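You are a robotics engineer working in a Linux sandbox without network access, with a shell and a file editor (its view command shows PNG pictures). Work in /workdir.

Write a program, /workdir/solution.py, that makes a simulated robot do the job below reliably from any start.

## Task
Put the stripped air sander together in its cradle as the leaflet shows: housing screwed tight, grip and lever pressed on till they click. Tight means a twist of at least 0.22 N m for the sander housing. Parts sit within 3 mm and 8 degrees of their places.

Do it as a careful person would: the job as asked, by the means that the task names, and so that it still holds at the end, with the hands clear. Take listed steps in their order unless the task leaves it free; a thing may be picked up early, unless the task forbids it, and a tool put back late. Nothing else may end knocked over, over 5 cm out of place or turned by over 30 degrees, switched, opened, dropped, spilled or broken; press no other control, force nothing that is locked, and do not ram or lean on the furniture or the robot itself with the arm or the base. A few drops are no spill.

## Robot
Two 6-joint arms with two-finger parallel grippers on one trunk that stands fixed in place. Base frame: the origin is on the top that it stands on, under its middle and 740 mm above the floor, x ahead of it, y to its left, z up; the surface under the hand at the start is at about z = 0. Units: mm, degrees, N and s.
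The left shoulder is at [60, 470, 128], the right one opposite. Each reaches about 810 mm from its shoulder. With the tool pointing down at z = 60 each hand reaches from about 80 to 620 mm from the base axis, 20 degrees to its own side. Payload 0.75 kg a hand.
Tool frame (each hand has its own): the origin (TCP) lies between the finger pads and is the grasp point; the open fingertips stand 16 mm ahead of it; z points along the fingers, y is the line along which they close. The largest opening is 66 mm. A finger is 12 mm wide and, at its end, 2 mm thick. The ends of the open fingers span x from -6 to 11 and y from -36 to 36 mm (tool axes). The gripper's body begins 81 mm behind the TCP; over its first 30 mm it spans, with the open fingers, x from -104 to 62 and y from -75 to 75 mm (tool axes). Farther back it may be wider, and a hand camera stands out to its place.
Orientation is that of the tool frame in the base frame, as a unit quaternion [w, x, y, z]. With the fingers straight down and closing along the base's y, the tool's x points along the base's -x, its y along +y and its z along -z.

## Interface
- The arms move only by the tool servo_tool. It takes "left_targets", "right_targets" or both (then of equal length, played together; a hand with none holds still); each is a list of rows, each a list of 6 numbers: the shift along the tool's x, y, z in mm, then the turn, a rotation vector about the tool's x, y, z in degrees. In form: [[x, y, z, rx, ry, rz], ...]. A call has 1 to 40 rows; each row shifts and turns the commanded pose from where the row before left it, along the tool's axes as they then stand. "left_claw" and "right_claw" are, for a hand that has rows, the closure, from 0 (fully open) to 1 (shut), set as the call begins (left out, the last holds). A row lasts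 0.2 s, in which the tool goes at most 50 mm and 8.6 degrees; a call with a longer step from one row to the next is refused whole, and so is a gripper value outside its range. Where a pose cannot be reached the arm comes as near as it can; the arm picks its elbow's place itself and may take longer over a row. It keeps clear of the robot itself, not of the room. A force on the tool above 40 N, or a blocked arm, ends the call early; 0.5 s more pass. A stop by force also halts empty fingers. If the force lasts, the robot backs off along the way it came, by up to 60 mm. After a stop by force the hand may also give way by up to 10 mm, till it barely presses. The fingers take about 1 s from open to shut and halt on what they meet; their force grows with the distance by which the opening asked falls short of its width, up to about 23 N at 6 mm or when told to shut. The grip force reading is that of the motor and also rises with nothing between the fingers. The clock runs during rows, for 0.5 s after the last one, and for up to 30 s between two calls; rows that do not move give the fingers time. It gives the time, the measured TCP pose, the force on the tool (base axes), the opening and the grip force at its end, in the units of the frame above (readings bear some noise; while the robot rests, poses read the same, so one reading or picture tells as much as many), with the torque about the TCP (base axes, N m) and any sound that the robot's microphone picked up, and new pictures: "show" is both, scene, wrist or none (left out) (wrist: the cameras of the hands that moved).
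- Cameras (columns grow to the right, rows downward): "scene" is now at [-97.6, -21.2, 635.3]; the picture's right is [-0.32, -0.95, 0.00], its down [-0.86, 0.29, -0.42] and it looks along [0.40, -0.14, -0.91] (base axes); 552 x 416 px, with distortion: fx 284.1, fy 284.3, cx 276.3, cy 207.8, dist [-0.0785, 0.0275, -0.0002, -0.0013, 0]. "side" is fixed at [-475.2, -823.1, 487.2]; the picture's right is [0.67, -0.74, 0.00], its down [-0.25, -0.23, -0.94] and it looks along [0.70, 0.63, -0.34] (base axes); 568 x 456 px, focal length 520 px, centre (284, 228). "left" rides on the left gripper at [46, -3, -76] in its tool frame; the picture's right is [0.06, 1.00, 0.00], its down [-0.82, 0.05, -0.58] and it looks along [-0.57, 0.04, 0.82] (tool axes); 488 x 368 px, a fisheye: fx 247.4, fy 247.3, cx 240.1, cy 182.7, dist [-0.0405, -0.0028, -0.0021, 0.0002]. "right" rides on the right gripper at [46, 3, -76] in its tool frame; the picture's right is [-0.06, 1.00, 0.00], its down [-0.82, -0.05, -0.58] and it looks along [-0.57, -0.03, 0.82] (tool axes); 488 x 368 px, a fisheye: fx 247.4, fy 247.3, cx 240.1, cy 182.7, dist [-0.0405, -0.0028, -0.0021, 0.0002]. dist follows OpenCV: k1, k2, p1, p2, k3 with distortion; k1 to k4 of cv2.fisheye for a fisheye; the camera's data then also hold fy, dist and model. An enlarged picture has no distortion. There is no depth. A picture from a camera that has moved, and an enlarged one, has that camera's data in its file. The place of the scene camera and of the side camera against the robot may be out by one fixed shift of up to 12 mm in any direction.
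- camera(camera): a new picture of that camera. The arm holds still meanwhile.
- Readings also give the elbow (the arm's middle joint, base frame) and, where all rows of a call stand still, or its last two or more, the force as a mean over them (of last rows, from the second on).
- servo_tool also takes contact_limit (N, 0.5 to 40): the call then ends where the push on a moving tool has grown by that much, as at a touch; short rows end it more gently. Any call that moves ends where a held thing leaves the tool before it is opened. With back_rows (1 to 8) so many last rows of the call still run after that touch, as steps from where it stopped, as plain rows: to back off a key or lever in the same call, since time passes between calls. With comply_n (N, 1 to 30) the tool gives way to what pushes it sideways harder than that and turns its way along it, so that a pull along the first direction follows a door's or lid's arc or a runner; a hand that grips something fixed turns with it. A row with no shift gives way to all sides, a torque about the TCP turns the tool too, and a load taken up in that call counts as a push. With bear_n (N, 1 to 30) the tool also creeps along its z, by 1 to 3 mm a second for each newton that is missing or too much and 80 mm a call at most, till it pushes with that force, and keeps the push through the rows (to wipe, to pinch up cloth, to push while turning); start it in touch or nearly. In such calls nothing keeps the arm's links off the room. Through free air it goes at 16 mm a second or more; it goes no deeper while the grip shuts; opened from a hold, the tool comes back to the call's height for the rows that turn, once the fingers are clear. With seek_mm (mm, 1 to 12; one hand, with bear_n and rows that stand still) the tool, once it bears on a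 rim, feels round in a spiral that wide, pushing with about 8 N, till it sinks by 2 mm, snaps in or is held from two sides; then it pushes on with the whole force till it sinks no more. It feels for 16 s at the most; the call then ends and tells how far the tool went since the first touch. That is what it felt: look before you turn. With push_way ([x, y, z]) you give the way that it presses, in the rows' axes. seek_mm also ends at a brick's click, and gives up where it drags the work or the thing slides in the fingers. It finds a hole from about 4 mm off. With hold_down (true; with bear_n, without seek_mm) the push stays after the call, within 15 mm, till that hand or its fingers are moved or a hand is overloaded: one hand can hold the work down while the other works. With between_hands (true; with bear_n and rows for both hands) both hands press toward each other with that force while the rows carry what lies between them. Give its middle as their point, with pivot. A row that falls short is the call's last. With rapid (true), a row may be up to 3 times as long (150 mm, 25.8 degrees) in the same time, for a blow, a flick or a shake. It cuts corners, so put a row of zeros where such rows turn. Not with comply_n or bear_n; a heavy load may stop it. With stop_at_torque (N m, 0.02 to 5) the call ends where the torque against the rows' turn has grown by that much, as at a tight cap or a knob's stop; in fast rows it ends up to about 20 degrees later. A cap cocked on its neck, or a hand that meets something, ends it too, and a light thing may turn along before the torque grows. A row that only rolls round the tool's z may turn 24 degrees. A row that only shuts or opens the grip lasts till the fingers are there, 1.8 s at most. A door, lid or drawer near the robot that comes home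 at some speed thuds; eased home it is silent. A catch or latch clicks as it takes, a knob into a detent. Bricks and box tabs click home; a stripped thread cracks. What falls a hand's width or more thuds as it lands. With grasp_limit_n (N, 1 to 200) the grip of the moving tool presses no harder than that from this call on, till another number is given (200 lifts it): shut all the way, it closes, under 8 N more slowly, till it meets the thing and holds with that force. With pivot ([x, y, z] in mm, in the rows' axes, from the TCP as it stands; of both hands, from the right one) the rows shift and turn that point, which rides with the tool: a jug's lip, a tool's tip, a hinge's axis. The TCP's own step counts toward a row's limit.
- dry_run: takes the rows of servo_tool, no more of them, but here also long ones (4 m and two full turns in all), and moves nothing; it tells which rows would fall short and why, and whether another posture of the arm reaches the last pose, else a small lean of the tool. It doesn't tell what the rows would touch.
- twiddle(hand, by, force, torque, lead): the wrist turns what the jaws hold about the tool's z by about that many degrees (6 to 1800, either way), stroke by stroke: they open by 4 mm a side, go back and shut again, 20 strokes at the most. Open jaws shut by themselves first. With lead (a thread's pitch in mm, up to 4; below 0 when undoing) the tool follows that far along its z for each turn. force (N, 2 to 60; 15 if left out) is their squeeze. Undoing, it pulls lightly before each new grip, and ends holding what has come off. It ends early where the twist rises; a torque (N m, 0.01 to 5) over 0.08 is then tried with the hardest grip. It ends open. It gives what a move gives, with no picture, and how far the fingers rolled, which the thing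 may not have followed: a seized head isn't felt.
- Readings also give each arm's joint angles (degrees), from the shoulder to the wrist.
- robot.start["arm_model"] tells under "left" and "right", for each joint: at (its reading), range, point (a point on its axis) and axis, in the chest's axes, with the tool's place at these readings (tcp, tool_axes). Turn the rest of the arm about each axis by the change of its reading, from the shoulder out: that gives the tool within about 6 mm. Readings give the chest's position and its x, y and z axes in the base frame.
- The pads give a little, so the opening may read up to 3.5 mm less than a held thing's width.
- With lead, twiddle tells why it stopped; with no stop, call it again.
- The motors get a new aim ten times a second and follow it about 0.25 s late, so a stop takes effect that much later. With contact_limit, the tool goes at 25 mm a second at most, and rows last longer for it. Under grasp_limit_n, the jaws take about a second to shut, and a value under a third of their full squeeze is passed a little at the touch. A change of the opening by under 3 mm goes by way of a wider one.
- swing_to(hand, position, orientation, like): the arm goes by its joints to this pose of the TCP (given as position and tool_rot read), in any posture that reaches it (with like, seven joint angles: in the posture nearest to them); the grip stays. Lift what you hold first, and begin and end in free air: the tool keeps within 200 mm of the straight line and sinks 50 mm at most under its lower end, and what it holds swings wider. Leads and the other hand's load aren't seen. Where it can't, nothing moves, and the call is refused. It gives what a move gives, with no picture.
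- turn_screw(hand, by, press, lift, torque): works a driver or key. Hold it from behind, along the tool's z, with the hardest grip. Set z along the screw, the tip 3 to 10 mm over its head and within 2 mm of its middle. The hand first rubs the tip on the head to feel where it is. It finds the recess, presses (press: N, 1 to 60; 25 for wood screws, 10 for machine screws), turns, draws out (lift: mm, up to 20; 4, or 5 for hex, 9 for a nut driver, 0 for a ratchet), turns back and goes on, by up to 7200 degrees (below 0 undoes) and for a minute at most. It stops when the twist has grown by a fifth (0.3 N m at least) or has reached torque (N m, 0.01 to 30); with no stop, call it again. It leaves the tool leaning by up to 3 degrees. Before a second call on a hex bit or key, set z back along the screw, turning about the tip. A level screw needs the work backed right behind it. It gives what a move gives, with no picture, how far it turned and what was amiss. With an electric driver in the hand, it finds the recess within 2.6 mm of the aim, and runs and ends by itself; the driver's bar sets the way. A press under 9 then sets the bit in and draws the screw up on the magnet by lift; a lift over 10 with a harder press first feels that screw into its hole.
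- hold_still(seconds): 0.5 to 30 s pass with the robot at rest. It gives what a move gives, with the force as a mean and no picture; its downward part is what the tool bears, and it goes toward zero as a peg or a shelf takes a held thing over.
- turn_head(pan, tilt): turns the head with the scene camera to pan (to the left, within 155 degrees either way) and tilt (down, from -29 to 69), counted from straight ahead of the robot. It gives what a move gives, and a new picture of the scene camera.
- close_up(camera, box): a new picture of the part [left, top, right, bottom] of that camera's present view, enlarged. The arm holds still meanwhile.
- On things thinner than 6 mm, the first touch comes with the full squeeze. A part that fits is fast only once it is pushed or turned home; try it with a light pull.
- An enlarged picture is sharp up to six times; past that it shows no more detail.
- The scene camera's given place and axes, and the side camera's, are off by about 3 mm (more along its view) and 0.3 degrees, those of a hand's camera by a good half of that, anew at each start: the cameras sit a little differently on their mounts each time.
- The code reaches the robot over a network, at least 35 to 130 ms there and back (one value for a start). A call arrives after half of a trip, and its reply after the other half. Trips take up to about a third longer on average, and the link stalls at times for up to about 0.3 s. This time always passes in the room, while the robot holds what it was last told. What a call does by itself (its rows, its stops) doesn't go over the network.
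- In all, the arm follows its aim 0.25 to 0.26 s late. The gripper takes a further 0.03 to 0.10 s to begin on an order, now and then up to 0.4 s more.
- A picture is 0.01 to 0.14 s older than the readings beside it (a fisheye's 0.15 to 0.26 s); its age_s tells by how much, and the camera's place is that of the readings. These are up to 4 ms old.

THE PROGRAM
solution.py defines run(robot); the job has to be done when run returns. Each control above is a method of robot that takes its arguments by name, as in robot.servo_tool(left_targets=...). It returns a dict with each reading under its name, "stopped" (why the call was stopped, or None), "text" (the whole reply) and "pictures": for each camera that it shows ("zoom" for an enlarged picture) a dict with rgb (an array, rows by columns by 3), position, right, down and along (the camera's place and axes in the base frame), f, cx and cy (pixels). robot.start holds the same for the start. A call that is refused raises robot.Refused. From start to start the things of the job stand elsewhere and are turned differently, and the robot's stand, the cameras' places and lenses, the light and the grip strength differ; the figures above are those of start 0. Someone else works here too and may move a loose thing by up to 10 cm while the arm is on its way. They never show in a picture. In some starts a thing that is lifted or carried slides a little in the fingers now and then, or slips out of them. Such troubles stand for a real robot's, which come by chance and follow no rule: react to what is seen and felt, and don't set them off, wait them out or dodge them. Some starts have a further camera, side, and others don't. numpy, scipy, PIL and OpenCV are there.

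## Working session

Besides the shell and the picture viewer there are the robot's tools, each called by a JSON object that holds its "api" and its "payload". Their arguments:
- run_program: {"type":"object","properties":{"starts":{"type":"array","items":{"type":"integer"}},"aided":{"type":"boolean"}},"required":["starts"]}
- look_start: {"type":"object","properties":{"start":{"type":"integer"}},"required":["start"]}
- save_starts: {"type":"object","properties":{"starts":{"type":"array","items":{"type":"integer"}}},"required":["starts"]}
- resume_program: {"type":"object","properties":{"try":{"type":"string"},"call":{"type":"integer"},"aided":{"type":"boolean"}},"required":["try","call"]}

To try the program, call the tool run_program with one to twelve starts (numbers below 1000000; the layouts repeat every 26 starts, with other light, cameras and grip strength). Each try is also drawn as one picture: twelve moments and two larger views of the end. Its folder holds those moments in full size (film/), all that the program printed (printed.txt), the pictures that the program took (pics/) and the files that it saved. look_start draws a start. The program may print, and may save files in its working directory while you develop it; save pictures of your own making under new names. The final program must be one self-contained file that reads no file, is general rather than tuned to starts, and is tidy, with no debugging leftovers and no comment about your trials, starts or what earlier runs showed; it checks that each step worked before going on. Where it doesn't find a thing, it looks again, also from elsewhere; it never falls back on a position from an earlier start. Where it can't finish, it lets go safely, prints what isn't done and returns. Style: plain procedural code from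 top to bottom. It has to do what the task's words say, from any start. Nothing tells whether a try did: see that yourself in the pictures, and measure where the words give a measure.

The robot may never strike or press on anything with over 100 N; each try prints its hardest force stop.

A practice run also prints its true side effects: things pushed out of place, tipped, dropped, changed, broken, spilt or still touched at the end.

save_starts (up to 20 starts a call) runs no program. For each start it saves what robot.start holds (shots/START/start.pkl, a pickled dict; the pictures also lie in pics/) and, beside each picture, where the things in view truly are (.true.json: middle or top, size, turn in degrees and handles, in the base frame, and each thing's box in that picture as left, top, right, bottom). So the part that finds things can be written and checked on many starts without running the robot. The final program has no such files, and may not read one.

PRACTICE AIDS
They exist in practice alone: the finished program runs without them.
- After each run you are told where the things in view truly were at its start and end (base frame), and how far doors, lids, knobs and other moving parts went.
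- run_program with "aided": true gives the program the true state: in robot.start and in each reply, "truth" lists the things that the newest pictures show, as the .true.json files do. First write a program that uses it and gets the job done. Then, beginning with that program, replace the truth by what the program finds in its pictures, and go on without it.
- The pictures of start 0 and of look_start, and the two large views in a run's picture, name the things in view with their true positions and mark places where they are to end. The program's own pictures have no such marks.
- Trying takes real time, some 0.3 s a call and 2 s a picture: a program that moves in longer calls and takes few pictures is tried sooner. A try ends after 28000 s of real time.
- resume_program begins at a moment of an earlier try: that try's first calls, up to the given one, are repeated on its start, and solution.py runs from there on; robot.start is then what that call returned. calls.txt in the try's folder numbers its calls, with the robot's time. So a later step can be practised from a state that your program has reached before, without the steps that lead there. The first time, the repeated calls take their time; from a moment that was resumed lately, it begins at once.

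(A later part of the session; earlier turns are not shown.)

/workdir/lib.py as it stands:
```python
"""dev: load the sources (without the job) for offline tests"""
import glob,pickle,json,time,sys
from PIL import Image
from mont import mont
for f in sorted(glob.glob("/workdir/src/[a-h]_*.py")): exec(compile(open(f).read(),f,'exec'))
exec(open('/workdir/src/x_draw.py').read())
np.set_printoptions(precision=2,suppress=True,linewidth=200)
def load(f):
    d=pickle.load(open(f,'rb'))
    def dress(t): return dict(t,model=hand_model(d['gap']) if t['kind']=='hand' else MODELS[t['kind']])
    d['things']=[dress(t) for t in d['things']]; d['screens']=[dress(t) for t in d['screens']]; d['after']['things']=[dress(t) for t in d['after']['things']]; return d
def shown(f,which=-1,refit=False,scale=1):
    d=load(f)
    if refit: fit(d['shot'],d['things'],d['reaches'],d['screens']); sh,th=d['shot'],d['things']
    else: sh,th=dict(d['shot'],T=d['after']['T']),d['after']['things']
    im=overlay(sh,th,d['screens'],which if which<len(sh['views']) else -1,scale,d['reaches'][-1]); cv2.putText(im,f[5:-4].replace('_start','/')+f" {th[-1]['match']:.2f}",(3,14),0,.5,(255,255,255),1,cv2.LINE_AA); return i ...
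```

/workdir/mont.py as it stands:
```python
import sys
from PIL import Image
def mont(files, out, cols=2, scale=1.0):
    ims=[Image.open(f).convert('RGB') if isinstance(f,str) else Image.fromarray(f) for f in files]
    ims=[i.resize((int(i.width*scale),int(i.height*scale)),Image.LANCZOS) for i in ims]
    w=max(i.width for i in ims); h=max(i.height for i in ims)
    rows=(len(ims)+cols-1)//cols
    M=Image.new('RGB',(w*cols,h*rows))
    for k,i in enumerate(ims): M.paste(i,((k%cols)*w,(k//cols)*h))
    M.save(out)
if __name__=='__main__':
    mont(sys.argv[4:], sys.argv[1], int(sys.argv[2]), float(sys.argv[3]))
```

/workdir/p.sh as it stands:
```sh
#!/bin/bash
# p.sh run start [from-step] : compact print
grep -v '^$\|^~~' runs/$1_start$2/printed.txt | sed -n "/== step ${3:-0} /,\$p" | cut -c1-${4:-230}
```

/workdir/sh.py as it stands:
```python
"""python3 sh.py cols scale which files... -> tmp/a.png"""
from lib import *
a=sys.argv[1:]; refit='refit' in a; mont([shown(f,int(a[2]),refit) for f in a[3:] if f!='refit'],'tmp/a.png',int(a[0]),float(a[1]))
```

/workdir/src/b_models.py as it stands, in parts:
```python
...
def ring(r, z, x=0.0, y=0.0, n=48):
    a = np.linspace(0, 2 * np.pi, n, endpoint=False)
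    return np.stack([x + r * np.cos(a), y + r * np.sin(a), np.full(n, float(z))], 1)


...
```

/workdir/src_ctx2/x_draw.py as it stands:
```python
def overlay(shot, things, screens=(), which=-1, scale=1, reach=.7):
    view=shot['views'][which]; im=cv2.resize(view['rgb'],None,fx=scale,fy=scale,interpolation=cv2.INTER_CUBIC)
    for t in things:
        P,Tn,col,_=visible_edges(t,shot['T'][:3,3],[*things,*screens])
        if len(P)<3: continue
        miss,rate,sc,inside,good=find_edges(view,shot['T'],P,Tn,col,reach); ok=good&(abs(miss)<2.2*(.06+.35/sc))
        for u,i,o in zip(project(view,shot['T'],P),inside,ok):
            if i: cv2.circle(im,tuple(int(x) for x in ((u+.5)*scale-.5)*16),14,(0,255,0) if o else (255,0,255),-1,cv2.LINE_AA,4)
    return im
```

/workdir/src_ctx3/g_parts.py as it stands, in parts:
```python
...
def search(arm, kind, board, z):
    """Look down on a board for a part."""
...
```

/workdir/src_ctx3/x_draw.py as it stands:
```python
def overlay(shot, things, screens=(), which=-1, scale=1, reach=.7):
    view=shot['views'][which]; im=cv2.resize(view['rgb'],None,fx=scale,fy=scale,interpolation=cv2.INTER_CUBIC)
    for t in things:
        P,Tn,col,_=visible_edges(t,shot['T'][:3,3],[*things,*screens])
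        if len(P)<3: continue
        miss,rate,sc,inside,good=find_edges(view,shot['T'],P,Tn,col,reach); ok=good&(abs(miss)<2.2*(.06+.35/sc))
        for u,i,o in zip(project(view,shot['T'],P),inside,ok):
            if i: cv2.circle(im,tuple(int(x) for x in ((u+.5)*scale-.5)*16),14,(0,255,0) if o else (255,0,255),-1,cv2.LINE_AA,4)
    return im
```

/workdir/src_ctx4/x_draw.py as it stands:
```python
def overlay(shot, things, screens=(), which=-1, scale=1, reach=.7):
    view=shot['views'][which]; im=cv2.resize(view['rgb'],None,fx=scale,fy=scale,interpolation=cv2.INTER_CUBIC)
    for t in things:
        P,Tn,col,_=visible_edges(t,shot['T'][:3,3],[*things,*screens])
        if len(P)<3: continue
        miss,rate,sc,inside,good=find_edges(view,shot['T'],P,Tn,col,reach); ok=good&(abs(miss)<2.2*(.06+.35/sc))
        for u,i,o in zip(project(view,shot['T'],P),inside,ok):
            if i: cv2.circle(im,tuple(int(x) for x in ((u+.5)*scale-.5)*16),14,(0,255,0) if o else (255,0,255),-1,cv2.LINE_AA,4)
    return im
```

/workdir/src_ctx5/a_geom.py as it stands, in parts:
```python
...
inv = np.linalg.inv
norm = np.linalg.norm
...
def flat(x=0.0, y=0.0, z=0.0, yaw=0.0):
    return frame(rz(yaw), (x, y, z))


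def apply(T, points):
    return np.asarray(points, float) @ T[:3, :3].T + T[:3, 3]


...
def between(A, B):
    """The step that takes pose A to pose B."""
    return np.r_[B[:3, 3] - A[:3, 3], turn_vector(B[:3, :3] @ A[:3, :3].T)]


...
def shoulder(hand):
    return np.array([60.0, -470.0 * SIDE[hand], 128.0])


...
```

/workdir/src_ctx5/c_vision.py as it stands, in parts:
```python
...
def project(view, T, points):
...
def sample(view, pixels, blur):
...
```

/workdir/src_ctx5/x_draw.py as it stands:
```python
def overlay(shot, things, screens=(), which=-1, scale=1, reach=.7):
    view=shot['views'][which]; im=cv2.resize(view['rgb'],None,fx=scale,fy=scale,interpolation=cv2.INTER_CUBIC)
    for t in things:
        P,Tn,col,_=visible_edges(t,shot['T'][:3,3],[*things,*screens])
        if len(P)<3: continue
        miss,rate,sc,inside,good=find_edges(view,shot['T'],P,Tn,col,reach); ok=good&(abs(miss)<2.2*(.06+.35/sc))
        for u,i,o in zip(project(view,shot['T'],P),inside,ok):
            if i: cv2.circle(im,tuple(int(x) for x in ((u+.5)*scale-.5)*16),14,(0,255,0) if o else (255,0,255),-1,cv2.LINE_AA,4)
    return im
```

```bash
cd /workdir && for s in 1 5 10; do ./p.sh 034 $s 8 200 | sed 's/array//g' | grep -v 'f..._vane.*m0.[0-3]' | sed -n 4,15p; done; ./p.sh 034 7 8 200 | sed 's/array//g' | grep -v 'f..._vane.*m0.[0-3]' | sed -n 17,26p; python3 sh.py 2 0.85 -1 runs/034_start7/f068_rotor.pkl runs/034_start7/f071_vane.pkl runs/034_start7/f072_rotor.pkl runs/034_start7/f073_vane.pkl
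```

```text
   [f090_vane c297]  vane m0.84/76 [ 1.73 -0.34  0.09 -3.27  1.09  1.56]
   settle c299 True [1.  0.5 2.3] [-0.4  0.4  2.5] [ 0.  -0.2  0.2]
   lower to 25.6 c302 True [-0.7  0.5  9.1] [-0.7 -0.7  2.1] [-0.8  0.  -0.2] [ 0.1 -0.1  0.4] F [0.5, 1.6, 2.2]
   take_hold c304 1.9
   [f091_rotor c309] [-0.27 -0.41  0.62  0.23 -0.15 -0.17] cradle m0.99/109  foot m0.73/117 [0.03 0.24 0.   0.   0.   0.09] rotor m0.95/129 [ 0.7   1.1   0.06  0.    0.   -0.14]
   [f092_vane c309]  vane m0.60/16 [-0.07  0.07 -0.09  0.15  0.5   0.15]
   [f094_vane c309]  vane m0.88/26 [-0.55  0.16  0.13 -0.22 -0.09 -0.12]
   check_held c309 (([-4.5 , -0.23, 28.69]), ([-0.46, -0.01, -0.89]), 1.9)
   settle c312 True [-0.3  1.8  2.6] [-0.7 -0.4  1.7] [-0.6  0.   1.5] [0.2 0.1 0.3]
   lower to 66.8 c316 False [-0.7  0.3 14.4] [-0.4  0.9 10.2] [-0.3  1.2  9.9] [0.  1.8 9.7] [ 0.5 -0.5  0.6] F [-4.0, 0.6, 13.9]
   wiggle c317 (3,)
   lower to 66.8 c318 False [0.1 1.6 9.5] [ 1.  -0.8  0.7] F [-4.7, -2.5, 14.4]
   [f063_vane c277]  vane m0.99/90 [-1.58 -2.32  0.22 -4.19  1.38 -0.4 ]
   settle c279 True [1.5 0.2 3. ] [-0.4 -0.5  1.3] [-0.  -0.2  0.5]
   lower to 25.7 c282 True [-0.4 -0.4  8.6] [-0.8 -0.6  1.6] [-0.9 -0.8 -0.2] [-0.   0.   0.7] F [0.0, 1.1, 1.4]
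   take_hold c284 2.0
   [f064_rotor c289] [ 0.85  0.61  0.16 -0.29  0.07 -0.07] cradle m1.00/108  foot m0.90/126 [-0.03 -0.36  0.    0.    0.   -0.25] rotor m0.98/130 [ 0.1  -0.42  0.08 -0.   -0.    0.06]
   [f065_vane c289]  vane m0.70/19 [-0.44 -0.68  0.15 -0.4   0.67 -0.17]
   [f067_vane c289]  vane m0.97/34 [-1.28  0.28  0.14 -0.05  0.71  0.15]
   check_held c289 (([-4.16, -0.47, 28.49]), ([-0.47, -0.01, -0.88]), 2.0)
   settle c292 True [-0.7  0.5  3.6] [-0.7  0.8  0.3] [-0.7  0.4  0.8] [0.2 0.  0. ]
   lower to 66.8 c295 False [-0.5  0.4 13.8] [-0.4  0.5 11.2] [-0.3  0.8 10.9] [ 0.5 -0.4  0. ] F [-3.1, 1.8, 10.7]
   wiggle c296 (3,)
   lower to 66.8 c297 False [-0.2  1.1 10.8] [ 0.8 -0.6  0.1] F [-3.9, -0.3, 12.7]
   [f063_vane c272]  vane m0.96/90 [ 0.53 -1.99  0.18 -4.33 -0.34 -0.13]
   settle c273 True [0.3 0.2 3. ] [0.3 0.  0.6]
   lower to 25.6 c277 True [ 0.4  0.5 11.1] [0.5 0.5 2.8] [ 0.6 -0.1  1.2] [ 0.7 -0.  -0.2] [0.3 0.  0.9] F [0.4, -0.1, 2.7]
   take_hold c279 1.9
   [f064_rotor c284] [ 0.63  1.22  0.58 -0.09  0.09 -0.  ] cradle m1.00/108  foot m0.94/126 [-0.11 -0.12  0.    0.    0.   -0.18] rotor m0.98/132 [ 0.08 -0.16 -0.21  0.    0.    0.02]
   [f065_vane c284]  vane m0.70/17 [-0.02  0.39  0.13  0.05  0.11  0.19]
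   [f067_vane c284]  vane m0.75/16 [-0.58  0.81  0.14 -0.66 -0.47  0.05]
   check_held c284 (([-3.91,  0.15, 28.88]), ([-0.45, -0.01, -0.89]), 1.9)
   settle c286 True [-0.3  0.7  3.5] [-0.5  0.2  1. ] [0.3 0.2 0.1]
   lower to 66.8 c289 False [-0.3  0.2 13.6] [-0.4  0.1 11.6] [-0.2  0.6 11.4] [ 0.5 -0.2  0. ] F [-2.4, 0.6, 11.2]
   wiggle c290 (3,)
   lower to 66.8 c291 False [-0.2  0.6 11.4] [ 0.6 -0.5  0.1] F [-3.2, -1.2, 12.2]
   lower to 66.8 c332 False [ 0.9  3.  11.7] [ 1.4 -1.2  0.2] F [-3.7, -1.2, 16.1]
   [f072_rotor c337] [-0.32  0.21  0.24 -0.01  0.06  0.02] cradle m0.98/105  foot m0.93/108 [ 0.97 -0.06  0.    0.    0.   -0.33] rotor m0.49/85 [ 0.46  0.02  0.07 -0.   -0.    0.82]
   [f073_vane c337]  vane m0.86/29 [-0.19 -0.18  0.09  0.16 -0.11 -0.11]
   check_held c337 (([-5.03, -0.34, 27.68]), ([-0.48,  0.  , -0.88]), 1.9)
   settle c340 True [-0.3  0.9  3.4] [-0.8  0.   0.7] [-0.7  0.   1.2] [0.2 0.1 0.1]
   lower to 66.8 c343 False [-0.7  0.2 14. ] [-0.4  0.4 12. ] [-0.2  0.9 11.9] [ 0.4 -0.1  0. ] F [-3.6, -0.6, 9.2]
   wiggle c344 (3,)
   lower to 66.8 c345 False [ 0.1  1.6 12.1] [ 0.7 -0.5  0.2] F [-2.6, -0.1, 11.2]
   wiggle c346 (5,)
   lower to 66.8 c347 False [ 0.3  2.6 11.9] [ 1.1 -0.9  0.3] F [-1.8, -0.1, 13.8]
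```

View /workdir/tmp/a.png

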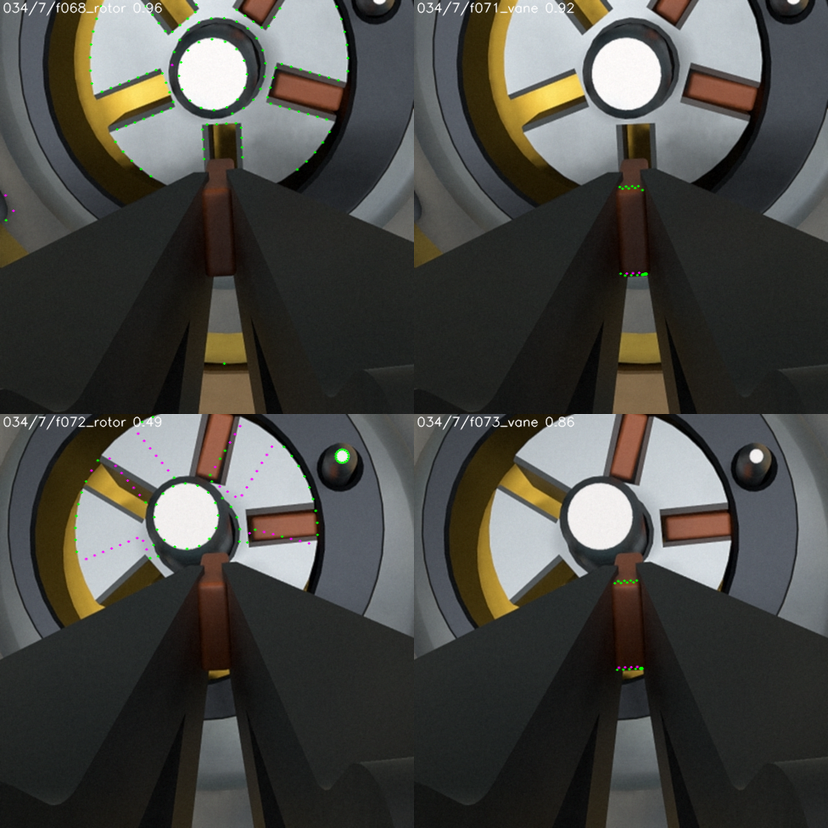

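```bash
cd /workdir && cat > slides.py <<'E'
"""in-hand corrections: python3 slides.py RUN [threshold]"""
from lib import *
import re
th=float(sys.argv[2]) if len(sys.argv)>2 else 2.2
for d in sorted(glob.glob(f'runs/{sys.argv[1]}_start*'),key=lambda d:int(d.split('start')[1])):
    L=open(d+'/printed.txt').read().split('\n'); first=False; out=[]
    for i,l in enumerate(L):
        if 'take_hold c' in l: first=True
        m=re.match(r'   check_held c(\d+)',l)
        if m and first:
            first=False; fs=[re.match(r'   \[(\S+) c',x)[1] for x in L[max(0,i-30):i] if f' c{m[1]}]' in x][1:]
            D=[pickle.load(open(f'{d}/{f}.pkl','rb')) for f in fs]; b=max(D,key=lambda x:x['after']['things'][0]['match'])
            H=D[0]['screens'][0]['T']; A=inv(H)@D[0]['things'][0]['T']; B=inv(H)@b['after']['things'][0]['T']; e=between(A,B)
            if norm(e[:3])>th or norm(e[3:])>1.5*th or len(D)>1: out.append(f"  {fs[0]} n{len(D)} m{D[0]['after']['things'][0]['match']:.2f}->{b['after']['things'][0]['match']:.2f} {e.round(1)}")
    print(d); print('\n'.join(out[:9]))
E
python3 slides.py 034
```

```text
runs/034_start0
  f048_vane n1 m0.81->0.81 [ 0.1 -2.4 -0.  -0.4  1.4 -0.1]
runs/034_start1
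  f034_cylinder n27 m0.68->0.68 [ 0.9  1.6  0.8 -0.2  1.4  1.4]
  f092_vane n3 m0.60->0.88 [ -3.5   0.   -1.6  -0.2 -11.8   0.1]
  f136_vane n27 m0.20->0.56 [-4.3  0.4 -5.1  1.3  0.3  0.9]
runs/034_start2
  f034_cylinder n27 m0.68->0.69 [-0.1 -0.8  0.1 -0.1 -0.2 -0. ]
  f166_housing n1 m0.85->0.85 [-4.6  0.8 -0.6  0.1 -5.2 -0.4]
runs/034_start3
  f094_upperplate n1 m0.92->0.92 [ 0.2 -1.   3.9  0.1 -1.5  0.4]
  f107_housing n1 m0.83->0.83 [-2.5  0.3 -0.1  0.  -2.4 -0.7]
runs/034_start5
  f065_vane n3 m0.70->0.97 [ -4.2   0.1  -1.6  -0.2 -12.7  -0.2]
  f109_vane n10 m0.40->0.76 [ 2.   0.3 -5.1  1.  12.3  2. ]
  f192_vane n5 m0.35->0.77 [ 1.1 -0.1 -4.5  1.8  0.2  1.4]
  f264_vane n27 m0.28->0.69 [ 0.3 -0.2 -4.9  0.7 -1.   0.1]
  f372_vane n4 m0.45->0.71 [ 1.4 -1.   5.4  1.4  2.8  0.2]
  f441_vane n3 m0.57->0.81 [ -3.8  -0.2  -1.2  -0.2 -11.5  -0.2]
runs/034_start6
  f098_upperplate n1 m0.95->0.95 [-0.1 -2.7 -0.2  0.3 -0.2  1.2]
runs/034_start7
  f069_vane n3 m0.55->0.92 [ -4.2   0.4  -1.7  -0.  -13.2  -0.1]
  f159_vane n27 m0.20->0.61 [ -7.5  -0.   -6.3   0.2 -11.8   0.4]
  f230_vane n5 m0.70->0.72 [ 1.7  0.7 -4.2 -0.1 -1.3  1.3]
  f323_vane n2 m0.64->0.75 [ 4.5 -0.3  1.1  1.3 11.8  0.2]
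runs/034_start8
  f181_upperplate n1 m0.96->0.96 [ 0.1 -3.  -0.1  0.3 -0.4  0.1]
runs/034_start9
  f027_lowerplate n1 m0.91->0.91 [ 2.5  0.6 -0.4  0.3  0.4  1.2]
  f086_vane n3 m0.70->0.90 [ -3.6   0.4  -1.6   0.4 -11.5  -0.3]
  f096_upperplate n1 m0.94->0.94 [ 0.3 -2.8 -0.3  0.5 -0.2  0.7]
runs/034_start10
  f065_vane n3 m0.70->0.75 [ -3.8  -0.6  -1.5  -0.5 -11.4  -0.1]
  f109_vane n27 m0.38->0.70 [ 0.1 -0.6 -5.   0.4  0.3  0.9]
  f187_vane n9 m0.60->0.73 [ -4.1  -0.4   3.8  -0.4 -11.2  -0.2]
  f234_upperplate n1 m0.95->0.95 [-0.6 -2.2  0.2  0.4 -0.3  0.6]
  f252_upperplate n1 m0.94->0.94 [-0.1 -0.7  0.3  9.8  3.6 -2.9]
  f375_upperplate n1 m0.94->0.94 [ 0.3 -2.6 -0.1  0.2 -0.   1.8]
runs/034_start11
  f034_cylinder n27 m0.70->0.70 [-0.4 -0.2  0.2  0.1 -0.3  0.3]
  f159_housing n1 m0.88->0.88 [-2.5 -0.  -0.4 -0.  -2.8  0.1]
runs/034_start12
```

```bash
cd /workdir && cat src/x_draw.py; cat > t26.py <<'E'
from lib import *
ims=[]
for f in sys.argv[1:]:
    f='runs/'+f+'_vane.pkl'; d=load(f); sh=dict(d['shot'],T=d['after']['T']); th=d['after']['things']
    im=overlay(sh,th,d['screens'],-1,2,.4); c=(project(sh['views'][-1],sh['T'],apply(th[0]['T'],[0,0,14]))*2).astype(int)
    c=np.clip(c,[110,220],[976-110,976-220]); im=im[c[1]-220:c[1]+220,c[0]-110:c[0]+110].copy(); im=(255*(im/255.)**.6).astype(np.uint8)
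    cv2.putText(im,f[9:-9].replace('start','')+f" {th[-1]['match']:.2f}/{th[-1]['seen']}",(3,14),0,.5,(255,255,255),1,cv2.LINE_AA); ims.append(im)
mont(ims,'tmp/a.png',6,1)
E
python3 t26.py 034_start7/f069 034_start7/f060 034_start7/f052 034_start1/f092 034_start5/f065 034_start10/f065
```

```text
def overlay(shot, things, screens=(), which=-1, scale=1, reach=.7):
    view=shot['views'][which]; im=cv2.resize(view['rgb'],None,fx=scale,fy=scale,interpolation=cv2.INTER_CUBIC)
    for t in things:
        P,Tn,col,_=visible_edges(t,shot['T'][:3,3],[*things,*screens])
        if len(P)<3: continue
        miss,rate,sc,inside,good=find_edges(view,shot['T'],P,Tn,col,reach); ok=good&(abs(miss)<2.2*(.06+.35/sc))
        for u,i,o in zip(project(view,shot['T'],P),inside,ok):
            if i: cv2.circle(im,tuple(int(x) for x in ((u+.5)*scale-.5)*16),14,(0,255,0) if o else (255,0,255),-1,cv2.LINE_AA,4)
    return im
```

View /workdir/tmp/a.png

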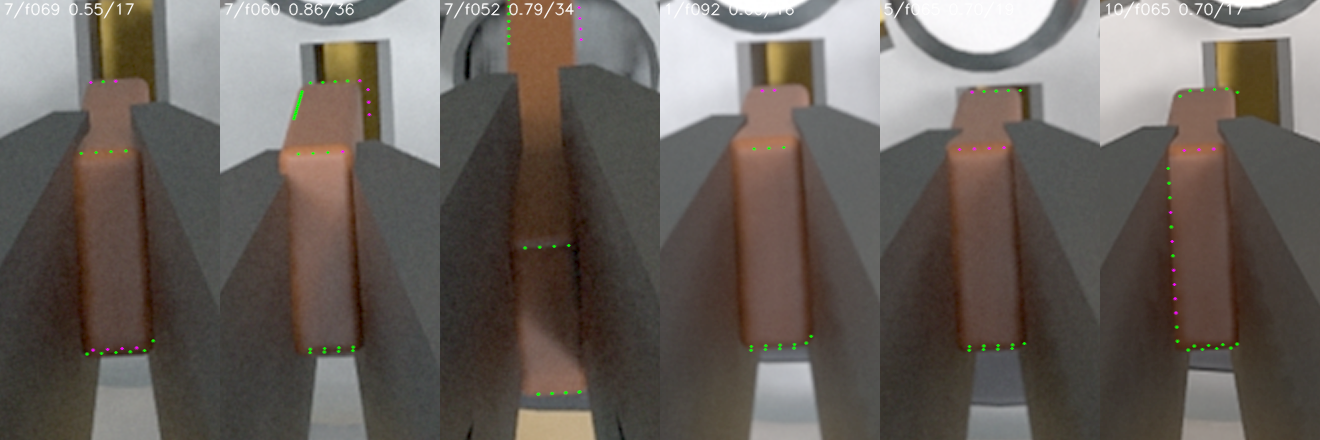

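```bash
cd /workdir && ./p.sh 034 2 11 250 | sed 's/array//g' | sed -n 1,22p; echo; ./p.sh 034 6 17 250 | sed 's/array//g' | sed -n 1,12p; echo; ./p.sh 034 11 9 200 | sed 's/array//g' | grep -v 'f..._vane.*m0.[0-1]' | sed -n 1,24p
```

```text
== step 11 at call 362 t 436.7
   [f115_upperplate c367]  upper plate m0.87/296 [ 0.54 -0.07 -0.05  0.    0.   -0.95]
   [f116_upperplate c367]  upper plate m0.87/296 
   [f117_upperplate c370]  upper plate m0.91/296 [ 1.05 -0.44  0.4   0.    0.   -1.23]
   [f118_upperplate c370]  upper plate m0.87/296 
   settle c371 True [ 0.1 -0.2  2.7] [ 0.1 -0.2 -0.3]
   lower to 19.3 c375 True [ 0.1 -0.6 12.9] [-0.5 -0.3  4.9] [ 0.5 -0.6  1.9] [ 0.2 -0.5  0.5] [ 0.  -0.3 -0.4] F [1.5, 0.3, 2.3]
   take_hold c377 49.4
   <servo_tool c379> | stopped in row 8 (left hand): the held thing left the tool; the commanded pose is now the measured one
upper plate: the upper plate has slipped out of the fingers
   [f119_foot c388] [ 0.03  0.22  0.16 -0.07  0.03  0.06] cradle m1.00/108  foot m0.87/151 [0.08 0.05 0.   0.   0.   0.08]
   [f120_upperplate c388]  upper plate m0.29/296 [-0.37 -0.76 -1.98  1.37 -0.05 -1.28]
   [f121_upperplate c388]  upper plate m0.30/296 [-0.34 -0.83 -2.12  1.31 -0.02 -1.86]
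   [f122_upperplate c388]  upper plate m0.31/296 [-0.35 -0.81 -2.02  1.41 -0.28  1.87]
   [f123_upperplate c388]  upper plate m0.29/296 [-0.34 -0.85 -2.14  1.31 -0.17  1.  ]
   [f124_upperplate c388]  upper plate m0.20/296 [-0.27 -0.35  1.32  0.6   0.42  0.2 ]
   [f125_upperplate c388]  upper plate m0.15/296 [-0.56  0.45 -1.03  0.03 -0.77 -0.28]
   [f126_upperplate c388]  upper plate m0.15/296 [-0.41 -0.35  0.    0.82  1.15 -0.14]
   [f127_upperplate c388]  upper plate m0.10/296 [ 0.14  0.1  -0.61 -0.1   0.25 -0.03]
   [f128_upperplate c388]  upper plate m0.10/296 [ 0.01 -0.15 -1.15 -0.21 -0.11  0.99]
   [f129_upperplate c388]  upper plate m0.12/296 [-0.15 -0.04  2.77 -1.09 -1.21  0.52]
   [f130_upperplate c388]  upper plate m0.18/296 [-0.21 -0.39  1.07  1.05  0.54  0.83]

== step 17 at call 696 t 1021.6
   [f132_lever c699]  lever m0.83/161 [ 0.09  1.1  -0.09  0.    0.    1.63]
   [f133_lever c702]  lever m0.88/197 [ 1.32  0.1   0.13  0.    0.   -0.41]
   settle c703 True [ 0.6 -0.3  1.9] [ 0.1 -0.4  0.3]
   lower to 25.0 c709 True [ 0.8 -0.4 40.4] [ 0.5 -0.2 32. ] [ 0.2 -0.3 24.9] [ 1.1 -0.5 17.8] [ 0.3 -0.4  9. ] [-0.5 -0.4 -0.3] [ 0.  -0.1 -0.2] F [-0.5, 0.0, 1.4]
   take_hold c711 23.1
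   <servo_tool c713> | stopped in row 17 (right hand): the held thing left the tool; the commanded pose is now the measured one
lever: the lever has slipped out of the fingers
   [f134_housing c722] [-0.34 -0.03  0.65  0.08 -0.08  0.06] cradle m1.00/93  foot m0.95/43 [0.03 0.11 0.   0.   0.   0.  ] housing m0.50/107 [ 1.05  1.39 -0.17  0.    0.   -3.55]
   [f135_lever c722]  lever m0.34/197 [-0.18  1.15  2.11 -1.69 -0.33  3.04]
   [f136_lever c722]  lever m0.22/171 [ 0.38 -1.02 -2.09  1.63  0.23 -0.56]
   [f137_lever c722]  lever m0.10/197 [-0.17  0.16  1.32  0.41 -0.1  -2.33]

== step 9 at call 323 t 412.2
   [f095_holder c326]  holder m1.00/100 [-0.64 -1.23  0.    0.    0.   -0.92]
   [f096_vane c326]  vane m0.37/76 [0.84 0.31 0.   0.   0.   0.44]
   [f097_vane c326]  vane m0.39/75 [1.94 1.78 0.01 0.   0.   0.1 ]
   [f098_vane c326]  vane m0.36/75 [-0.11  0.2  -0.    0.    0.    2.3 ]
vane 4: the vane is no longer where it was
   [f100_holder c337]  holder m1.00/100 [-0.06  0.28  0.    0.    0.   -0.95]
   [f101_vane c337]  vane m0.36/75 [0.87 0.42 0.01 0.   0.   0.13]
   [f102_vane c337]  vane m0.44/75 [-0.07  0.03 -0.    0.    0.    2.56]
   [f103_vane c337]  vane m0.49/75 [ 0.27  0.07  0.    0.    0.   -0.07]
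vane 4: the vane is no longer where it was
   [f105_holder c348]  holder m1.00/100 [ 0.04  0.17  0.    0.    0.   -0.83]
   [f106_vane c348]  vane m0.37/75 [0.95 0.53 0.01 0.   0.   0.11]
   [f107_vane c348]  vane m0.42/76 [-0.12 -0.02 -0.    0.    0.    2.67]
   [f108_vane c348]  vane m0.49/75 [-0.23 -0.56 -0.    0.    0.    1.49]
   [f109_vane c351]  vane m0.58/76 [-1.45 -2.32 -0.01 -3.14 -0.21  0.47]
vane 4: the vane is no longer where it was
   [f110_holder c359]  holder m1.00/100 [-0.01 -0.04  0.    0.    0.   -0.86]
   [f111_vane c359]  vane m0.40/75 [0.82 0.53 0.01 0.   0.   0.13]
   [f112_vane c359]  vane m0.47/75 [0.21 0.11 0.   0.   0.   1.13]
   [f113_vane c359]  vane m0.47/75 [-0.08  0.1  -0.    0.    0.    1.29]
   [f114_vane c362]  vane m0.53/76 [-0.97 -1.61 -0.    0.47 -1.77 -0.66]
vane 4: the vane is no longer where it was
   [f115_holder c370]  holder m1.00/100 [ 0.09 -0.19  0.    0.    0.   -0.94]
```

```bash
cd /workdir && ./p.sh 034 8 4 230 | sed 's/array//g' | grep -v 'f..._vane.*m0.[0-3]' | sed -n '9,15p;48,100p'
```

```text
   check_held c183 (([ 6.03,  0.02, 29.91]), ([ 0.26,  0.08, -0.96]), 31.1)
   settle c186 True [-1.4  0.4 -2.3] [ 0.1 -0.5  5. ] [-0.8  0.   0.6] [ 0.3 -0.   0.1]
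   lower to 65.9 c194 False [-0.5 -0.5 29.9] [-0.7 -0.5 26.8] [-0.8  0.1 21.7] [-0.8 -0.  18.7] [-0.8  0.  16.4] [-0.9  0.1 12.3] [-0.7 -0.5 12. ] [-0.4 -0.7 11.8] [-0.2 -0.2 -0.1] F [0.7, -1.3, 11.0]
   wiggle c195 (3,)
   lower to 65.9 c196 False [-0.3 -1.3 11.1] [-0.4 -0.2 -0.3] F [0.0, 2.4, 11.6]
   wiggle c197 (5,)
   lower to 65.9 c198 False [ 0.2 -1.4 10.9] [-0.8 -0.4 -0.4] F [-1.0, 3.9, 13.1]
   [f051_rotor c284]  rotor m0.19/139 [-0.04 -0.04  0.76  0.08  0.2  -0.02]
   [f052_rotor c284]  rotor m0.20/137 [-0.36 -0.31  0.12  1.2  -0.47  6.33]
   [f053_rotor c284]  rotor m0.19/138 [ 0.43  0.04  0.66 -0.01  0.81 -1.17]
   [f054_rotor c284]  rotor m0.19/138 [-0.51  0.05 -0.61 -0.42 -0.66  2.62]
   [f055_rotor c284]  rotor m0.11/152 [-0.17 -0.03  1.32 -0.21 -0.51 -0.93]
   [f056_rotor c284]  rotor m0.10/158 [-0.32 -0.2  -0.65  0.38 -0.37 -0.4 ]
   [f057_rotor c284]  rotor m0.13/158 [ 0.35 -0.12  2.48 -0.26  0.47 -2.54]
   [f058_rotor c284]  rotor m0.16/158 [-0.25 -0.35  1.33  0.57 -0.29  1.4 ]
   [f059_rotor c284]  rotor m0.13/158 [-0.04 -0.13 -0.39  0.16  0.48 -0.94]
   [f060_rotor c284]  rotor m0.17/138 [-0.12  0.2  -1.16 -0.27 -0.04  0.68]
   [f061_rotor c284]  rotor m0.17/140 [-0.64 -0.16 -0.86  0.51 -0.77  2.84]
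   [f062_rotor c284]  rotor m0.17/139 [ 0.39  0.29 -1.19 -0.69  0.44 -0.98]
   [f063_rotor c284]  rotor m0.11/151 [ 0.12  0.06  0.72 -0.25  0.39  3.72]
   [f064_rotor c284]  rotor m0.13/152 [ 0.71  0.04  1.59 -0.88  0.84 -2.9 ]
   [f065_rotor c284]  rotor m0.10/153 [ 0.16  0.    1.65 -0.39 -0.07  0.89]
   [f066_rotor c284]  rotor m0.12/158 [ 0.1   0.18  0.74 -0.6  -0.35 -0.23]
   [f067_rotor c284]  rotor m0.11/158 [ 0.2   0.04  0.1   0.12  0.13 -0.77]
   [f068_rotor c284]  rotor m0.13/158 [ 0.46 -0.27  0.74  0.51  0.64  2.6 ]
   [f069_rotor c284]  rotor m0.08/158 [ 0.23 -0.07  1.52 -0.29 -0.2  -3.66]
   [f070_rotor c284]  rotor m0.13/158 [-0.13 -0.31  2.11  0.46 -0.09  0.05]
   [f071_rotor c284]  rotor m0.11/158 [-0.13  0.13 -1.85 -0.21 -0.09  0.59]
   [f072_rotor c284]  rotor m0.13/158 [-0.23 -0.26  1.37  0.64 -0.1  -3.48]
   [f073_rotor c284]  rotor m0.11/158 [ 0.39 -0.    0.65  0.2   0.75 -1.16]
   [f074_rotor c284]  rotor m0.10/158 [ 0.33  0.25 -1.16 -0.35  0.6   1.18]
   [f075_rotor c284]  rotor m0.10/158 [ 0.19  0.04 -1.4   0.38  0.25 -0.11]
   [f076_rotor c284]  rotor m0.06/158 [-0.03 -0.04 -1.    0.32  0.1   0.47]
   [f077_rotor c284]  rotor m0.07/158 [ 0.08 -0.05 -0.24  0.23 -0.02 -0.24]
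   inspect c284 ('rotor', None, None)
   [f078_rotor c287]  rotor m0.87/158 [ 0.3  -0.71  0.03  0.    0.    0.64]
   [f079_rotor c290]  rotor m0.93/158 [-0.94 -0.32  0.61  0.    0.   -1.22]
   settle c292 True [-1.1 -0.3  2.8] [0.5 0.3 0.7] [ 0.  -0.1 -0. ]
   lower to 34.6 c295 True [ 0.3 -0.5  9.3] [-0.2  0.3  1.9] [-0.5  0.5 -0.5] [ 0.   0.  -0.3] F [-0.2, 0.1, 3.0]
   take_hold c297 31.1
   [f080_foot c302] [ 0.09 -0.41  0.51  0.    0.   -0.05] cradle m1.00/83  foot m0.89/146 [ 0.02  0.15  0.    0.    0.   -0.07]
   [f081_rotor c302]  rotor m0.99/158 [ 0.23 -0.19 -0.02 -0.14  0.12 -0.13]
   check_held c302 (([ 6.2 ,  0.  , 30.25]), ([ 0.26,  0.08, -0.96]), 31.1)
   settle c306 True [-0.7 -0.4  2.5] [0.6 0.8 0. ] [-0.6 -0.8  1.2] [-0.5 -0.6  1.5] [ 0.2 -0.   0.2]
   lower to 65.9 c317 True [-0.7  0.7 27.6] [-0.7  0.2 24.7] [-0.4  0.  23.1] [-0.5  0.3 16.7] [-0.5  0.2 12.6] [-0.5  0.3 11.3] [-0.5  0.4  9.2] [-0.6  0.4  4.7] [-0.9  0.2  1.3] [-0.8  0.3  0.7] [-0.5  0.1 -0.5] [ 0.1 -0.1  0.1]
   [f082_foot c323] [-0.25 -0.   -0.67 -0.03 -0.06 -0.01] cradle m1.00/103  foot m0.89/182 [-0.01 -0.2   0.    0.    0.    0.09]
   [f083_rotor c323]  rotor m0.93/136 [-0.48  0.55  0.02 -0.1  -0.08  1.05]
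   inspect c323 ('rotor', ([-0.48,  0.55,  0.02, -0.1 , -0.08,  1.05]), ([57.02,  1.05]))
== step 5 at call 323 t 437.1
   [f084_holder c328]  holder m0.90/100 [ 0.15 -0.51  0.    0.    0.    0.9 ]
== step 6 at call 328 t 447.1
   [f085_holder c331]  holder m0.90/100 [ 0.15 -0.07  0.    0.    0.    0.88]
   [f086_vane c331]  vane m1.00/89 [ 0.22  0.92  0.01  0.    0.   -0.15]
   [f087_vane c334]  vane m1.00/88 [-1.26  0.3   0.02  1.63 -1.1   0.31]
   settle c337 True [-0.1  1.3  3.6] [ 0.4 -1.7  0.6] [-1.   0.3  1.2] [ 0.2 -0.2  0.3]
   lower to 25.5 c340 True [-0.5  0.7  7.9] [-0.6  0.3  2. ] [-0.6  0.5  0.3] [ 0.2 -0.   0.4] F [-1.3, 1.1, 3.2]
   take_hold c342 2.0
   [f088_rotor c347] [-0.09  0.46 -0.24 -0.17 -0.21 -0.08] cradle m1.00/104  foot m0.88/154 [0.06 0.03 0.   0.   0.   0.45] rotor m0.97/58 [-0.08 -0.71  0.27 -0.    0.    0.08]
   [f089_vane c347]  vane m0.94/33 [-0.78 -0.32  0.51 -1.15  0.78 -0.61]
   check_held c347 (([ 3.78, -0.12, 30.31]), ([ 0.19,  0.  , -0.98]), 2.0)
```

```bash
cd /workdir && for s in 0 1 2 3 5 6 7 8 9 10 11 12; do echo -n "$s: "; ./p.sh 034 $s 3 400 | sed 's/array//g' | sed -n '/== step 3/,/== step 5/p' | grep -E "inspect.*cylinder|lower to 6[0-9]" | sed -E "s/.*'cylinder', \(([^)]*)\).*/cyl \1/; s/ +lower to ([0-9.]+) c[0-9]+ (True|False).*(\[[^]]*\]) (\[[^]]*\]) F.*/\2\3/" | head -8| tr '\n' ' '; echo; done; ./p.sh 034 8 6 230 | sed 's/array//g' | grep -v 'f..._vane.*m0.[0-3]' | sed -n '11,36p'
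```

```text
0: cyl [-0.17,  0.19,  0.15, -0.04,  0.06, -0.07] True[-0.1  0.7  0.1] 
1: cyl [ 0.87,  0.32, -0.23, -0.21,  0.07, -2.2 ] True[-0.8  0.6 -0.5] 
2: cyl [-0.65,  0.11, -0.39, -0.36,  0.03,  1.24] True[-0.3  1.1  0.3] 
3: cyl [-0.34,  0.29, -0.08,  0.01,  0.08, -0.15] False[-0.  -0.5  1.2] 
5: cyl [-0.3 ,  0.25, -0.3 , -0.26, -0.04,  0.19] False[ 0.2 -0.7 12.4] True[-0.5  0.6 -0.6] 
6: cyl [-0.31,  0.26,  0.16, -0.05, -0.05, -0.22] True[-0.8  0.   0.3] 
7: cyl [-0.21,  0.21, -0.38, -0.26,  0.17, -0.37] False[-0.1 -0.3 13.1] False[-0.1 -0.3 12.1] False[ 0.3 -1.2 12. ] False[-0.6 -0.  12.8] False[-0.5  0.  11.8]    lower to 65.3 c211 False  F [0.3, -1.7, 12.3] True[-0.7  0.6 -0.3] 
8: cyl [-0.2 ,  0.3 , -0.09, -0.13, -0.01, -0.08] False[-0.4 -0.7 11.8] False[-0.3 -1.3 11.1] False[ 0.2 -1.4 10.9] False[-0.1  0.5 11.2] False[-0.   0.6 10.6] False[ 0.2 -0.4 10.5] False[-0.5  0.3 11.7] 
9: cyl [-0.16,  0.35,  0.01, -0.11, -0.03, -0.73] True[-0.3  0.6  0. ] 
10: cyl [-0.31,  0.41,  0.21,  0.1 ,  0.16, -0.68] True[-0.5  0.3 -0.7] 
11: cyl [-0.37,  0.11, -0.29, -0.24,  0.07, -0.13] True[-0.5  0.8 -1.6] 
12: cyl [-0.45,  0.41,  0.02, -0.08,  0.21, -0.58] True[-0.5  0.2  0.1] 
   settle c351 True [-0.5 -0.9  3.6] [-0.2  2.2  0.4] [ 1.4 -0.8  1. ] [-0.4 -0.6  1.2] [0.1 0.1 0.2]
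   lower to 66.4 c357 True [-0.6 -0.8 14.7] [-0.2 -0.1 11.5] [-0.1  0.2  7.2] [-0.7 -0.7  3.4] [-0.6 -0.6  2.3] [-0.6 -0.6  0.2] [0.2 0.3 0.2] F [-0.2, 0.9, 2.5]
   [f090_rotor c363] [ 0.17  0.22 -0.17 -0.05  0.04  0.03] cradle m1.00/111  foot m0.85/165 [-0.03 -0.02  0.    0.    0.    0.31] rotor m0.94/80 [ 0.02 -0.08  0.19  0.    0.   -0.08]
   [f095_vane c363]  vane m0.72/61 [ 0.05  0.18  0.69 -0.23  0.09  0.1 ]
   inspect c363 ('vane', ([ 0.04,  0.19,  4.69, -0.23,  0.09,  0.1 ]), ([ 62.19, 144.38]))
vane 1: the vane does not sit right
   [f096_rotor c372] [ 0.02 -0.22  0.47 -0.04  0.04 -0.01] cradle m1.00/114  foot m0.87/172 [-0.    0.05  0.    0.    0.    0.09] rotor m0.88/124 [ 0.07  0.13 -0.07  0.    0.    0.05]
   [f101_vane c372]  vane m0.47/47 [ 0.34  0.05  0.89 -0.87 -0.63 -0.59]
   [f102_vane c372]  vane m0.65/69 [-0.18 -0.1  -1.59 -0.08 -0.48  0.42]
   [f103_vane c372]  vane m0.58/90 [-0.1  -0.11 -1.31 -0.29 -0.51 -0.94]
   [f104_vane c372]  vane m0.42/113 [-0.    0.18 -0.55 -0.74 -0.17 -0.63]
   [f107_vane c372]  vane m0.53/43 [-0.01 -0.03 -0.31 -0.25 -0.43 -3.3 ]
   [f108_vane c372]  vane m0.55/47 [ 0.21  0.08  1.02 -0.59 -0.33  3.75]
   [f109_vane c372]  vane m0.51/43 [-0.11  0.05 -0.25 -0.06 -0.24 -5.74]
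   [f110_vane c372]  vane m0.45/56 [-0.17 -0.21 -1.32 -0.36 -1.09 -2.22]
   [f111_vane c372]  vane m0.61/69 [-0.1  -0.26 -1.38 -0.08 -0.62  3.26]
   [f112_vane c372]  vane m0.41/56 [-0.36  0.03 -1.46 -0.49 -0.8  -2.44]
   [f113_vane c372]  vane m0.46/79 [-0.11 -0.17 -0.97 -1.21 -2.18 -0.49]
   [f114_vane c372]  vane m0.58/92 [ 0.08 -0.27 -1.07 -0.21 -0.71  0.73]
   [f115_vane c372]  vane m0.45/77 [-0.34  0.01 -1.09 -1.21 -2.09 -1.04]
   [f116_vane c372]  vane m0.42/113 [-0.31  0.22 -0.55 -1.11 -0.05 -1.31]
   [f117_vane c372]  vane m0.42/113 [ 0.08 -0.15 -0.82 -0.29 -0.52  0.64]
   inspect c372 ('vane', ([-0.19, -0.09,  7.41, -0.08, -0.48,  0.42]), ([ 64.82, 144.66]))
   [f125_vane c375]  vane m0.40/113 [-0.45 -1.   -0.05  0.24 -0.47  0.56]
   settle c380 True [0.4 1.  3.9] [-0.3 -1.1  0.7] [1.2 0.7 1.8] [-1.4 -0.6  1. ] [-0.4  0.4  0.2] [0.2 0.1 0.1]
   lower to 80.3 c383 True [-0.7  0.3  7.1] [-0.5  0.8  2.2] [-0.7  0.1 -0. ] [0.  0.3 0.2] F [0.1, 0.4, 2.0]
```

```bash
cd /workdir && R=runs/034_start8; ls $R/f03[6-9]* $R/f04[0-9]* | xargs -n1 basename | tr '\n' ' '; python3 sh.py 3 0.8 -1 $R/f089_vane.pkl $R/f095_vane.pkl $R/f102_vane.pkl $R/f125_vane.pkl $R/f040_rotor.pkl $R/f044_rotor.pkl;  ./p.sh 034 8 6 230 | sed 's/array//g' | grep -v 'f..._vane.*m0.[0-3]' | sed -n '37,44p'
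```

```text
f036_cylinder.pkl f037_foot.pkl f038_cylinder.pkl f039_rotor.pkl f040_rotor.pkl f041_foot.pkl f042_rotor.pkl f043_foot.pkl f044_rotor.pkl f045_foot.pkl f046_rotor.pkl f047_foot.pkl f048_rotor.pkl f049_foot.pkl vane 1: the fingers have missed the vane
   [f126_rotor c394] [-0.16  0.11  0.1   0.05 -0.05  0.03] cradle m1.00/106  foot m0.89/170 [ 0.06 -0.09  0.    0.    0.    0.18] rotor m0.90/116 [ 0.06 -0.13  0.07  0.   -0.   -0.02]
   [f131_vane c394]  vane m0.60/45 [ 0.14 -0.08 -0.35 -0.41 -0.51 -0.43]
   [f132_vane c394]  vane m0.61/67 [-0.42 -0.21 -2.02  0.35 -0.41  0.89]
   [f133_vane c394]  vane m0.60/92 [-0.08  0.   -0.18 -0.17 -0.54 -0.56]
   [f134_vane c394]  vane m0.45/113 [-0.13  0.09 -0.39 -0.41 -0.09 -0.31]
   [f137_vane c394]  vane m0.87/39 [-0.1  -0.32 -1.64  0.09 -0.59 -2.78]
   inspect c394 ('vane', ([-0.1 , -0.32,  2.36,  0.06, -0.59,  2.22]), ([ 59.85, 146.25]))
```

View /workdir/tmp/a.png

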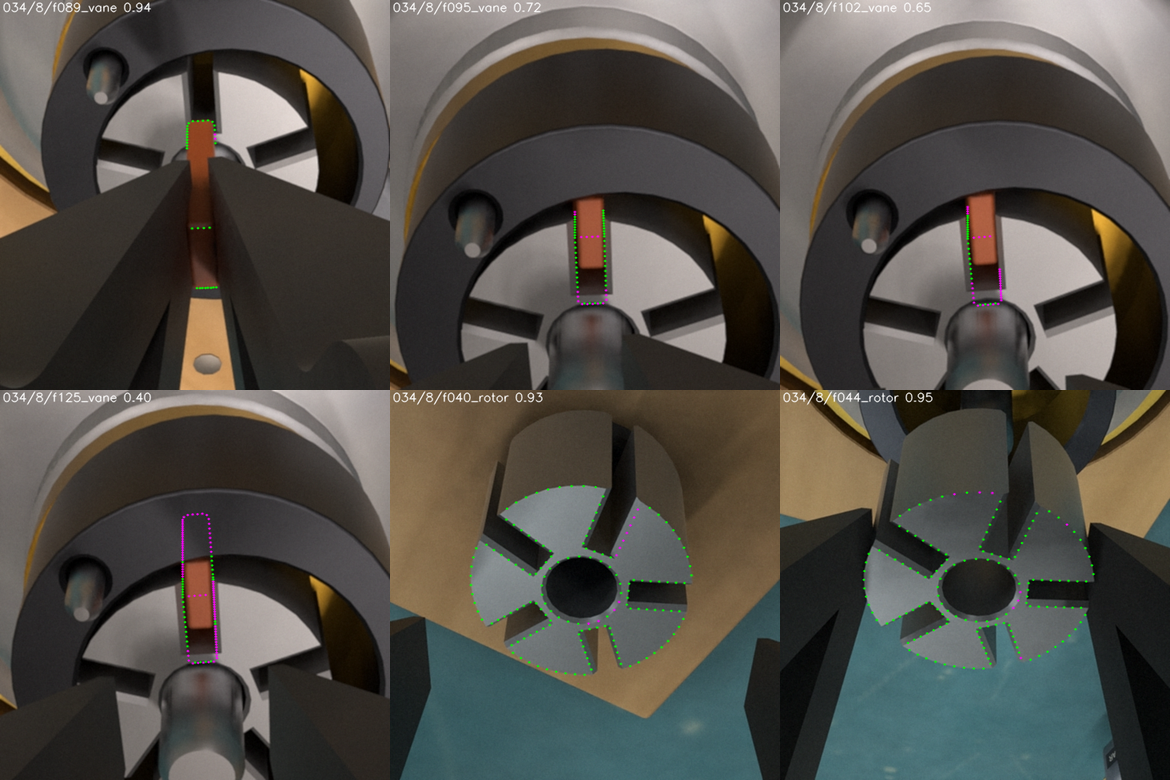

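```bash
cd /workdir && cat > t27.py <<'E'
from lib import *
import re
def col(view,T,P): return np.median(sample(view,project(view,T,P[None]),1)[0,:,:3],0)
rows={}
for s in (0,1,2,3,5,6,7,8,9,10,11,12):
    d=f'runs/034_start{s}'; txt=open(d+'/printed.txt').read()
    def seg(k): 
        m=re.search(f'== step {k} .*?(?=== step|\\Z)',txt,re.S); return m[0] if m else ''
    for k,left in((6,5),(8,3)):
        f=re.search(r'\[(f\d+_holder)',seg(k))[1]; D=load(f'{d}/{f}.pkl'); H=D['after']['things'][0]['T']; v=D['shot']['views'][-1]; T=D['after']['T']
        st=sorted([H@flat(x,0,10) for x in range(-64,65,32)],key=lambda T:norm(T[:3,3]-shoulder('right')))
        for i,S in enumerate(st): rows.setdefault(('holder',i<left),[]).append((s,col(v,T,apply(S,[(x,0,20.5) for x in range(-3,4)]))))
    for k,n in((6,1),(7,2)):
        f=re.findall(r'\[(f\d+_rotor)',seg(k))[-1]; D=load(f'{d}/{f}.pkl'); R=D['after']['things'][-1]['T']; v=D['shot']['views'][-1]; T=D['after']['T']
        order=pickle.load(open(d+'/state_6.pkl','rb'))[2]['slots']
        for i,a in enumerate(order): rows.setdefault(('rotor',i<n),[]).append((s,col(v,T,apply(R@flat(yaw=a),[(x,0,21) for x in np.arange(10.5,15,.7)]))))
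        rows.setdefault(('steel',False),[]).append((s,col(v,T,apply(R,ring(12,22,n=5)))))
pickle.dump(rows,open('tmp/cols.pkl','wb'))
for key,L in rows.items():
    C=np.array([c for s,c in L]); R,G,B=C.T
    print(key,len(C),'rgb',np.percentile(C,[0,50,100],axis=0).round().tolist())
    for w in(0,.3,.5,.7): print('    w',w,np.percentile((R-G-w*(G-B))/(R+G+20),[0,5,50,95,100]).round(3)*100)
E
python3 t27.py
```

```text
('holder', True) 96 rgb [[137.0, 81.0, 56.0], [184.0, 107.0, 74.0], [252.0, 165.0, 126.0]]
    w 0 [19.2 20.  24.1 27.1 28.2]
    w 0.3 [15.8 17.  20.9 23.9 24.8]
    w 0.5 [13.5 14.9 18.9 21.5 22.5]
    w 0.7 [11.2 12.9 16.8 19.3 20.3]
('holder', False) 24 rgb [[129.0, 102.0, 68.0], [159.0, 127.0, 88.0], [254.0, 215.0, 161.0]]
    w 0 [ 7.8  8.1 11.4 14.7 15.3]
    w 0.3 [ 4.2  4.8  7.4 10.5 11.3]
    w 0.5 [1.8 2.5 4.8 7.8 8.6]
    w 0.7 [-0.6  0.2  2.5  5.   6. ]
('rotor', True) 36 rgb [[122.0, 69.0, 48.0], [163.0, 94.0, 66.0], [242.0, 144.0, 107.0]]
    w 0 [21.  21.2 25.1 27.8 29.1]
    w 0.3 [18.3 18.6 22.2 24.7 25.7]
    w 0.5 [16.4 16.9 20.2 22.7 23.5]
    w 0.7 [14.4 15.1 18.4 20.7 21.3]
('rotor', False) 84 rgb [[12.0, 9.0, 5.0], [44.0, 41.0, 36.0], [255.0, 249.0, 141.0]]
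    w 0 [-4.9 -1.2  3.9 13.9 16.3]
    w 0.3 [-5.7 -4.2  1.9  5.8 11. ]
    w 0.5 [-9.8 -7.7 -0.4  3.   9. ]
    w 0.7 [-14.  -12.   -2.8   2.1   7. ]
('steel', False) 24 rgb [[97.0, 98.0, 98.0], [186.0, 186.0, 185.0], [250.0, 245.0, 254.0]]
    w 0 [-1.8 -1.8  1.1  4.4  5.6]
    w 0.3 [-1.7 -1.6  0.6  3.6  4.7]
    w 0.5 [-1.7 -1.6  0.5  3.   4.2]
    w 0.7 [-1.8 -1.5  0.5  2.5  3.6]
```

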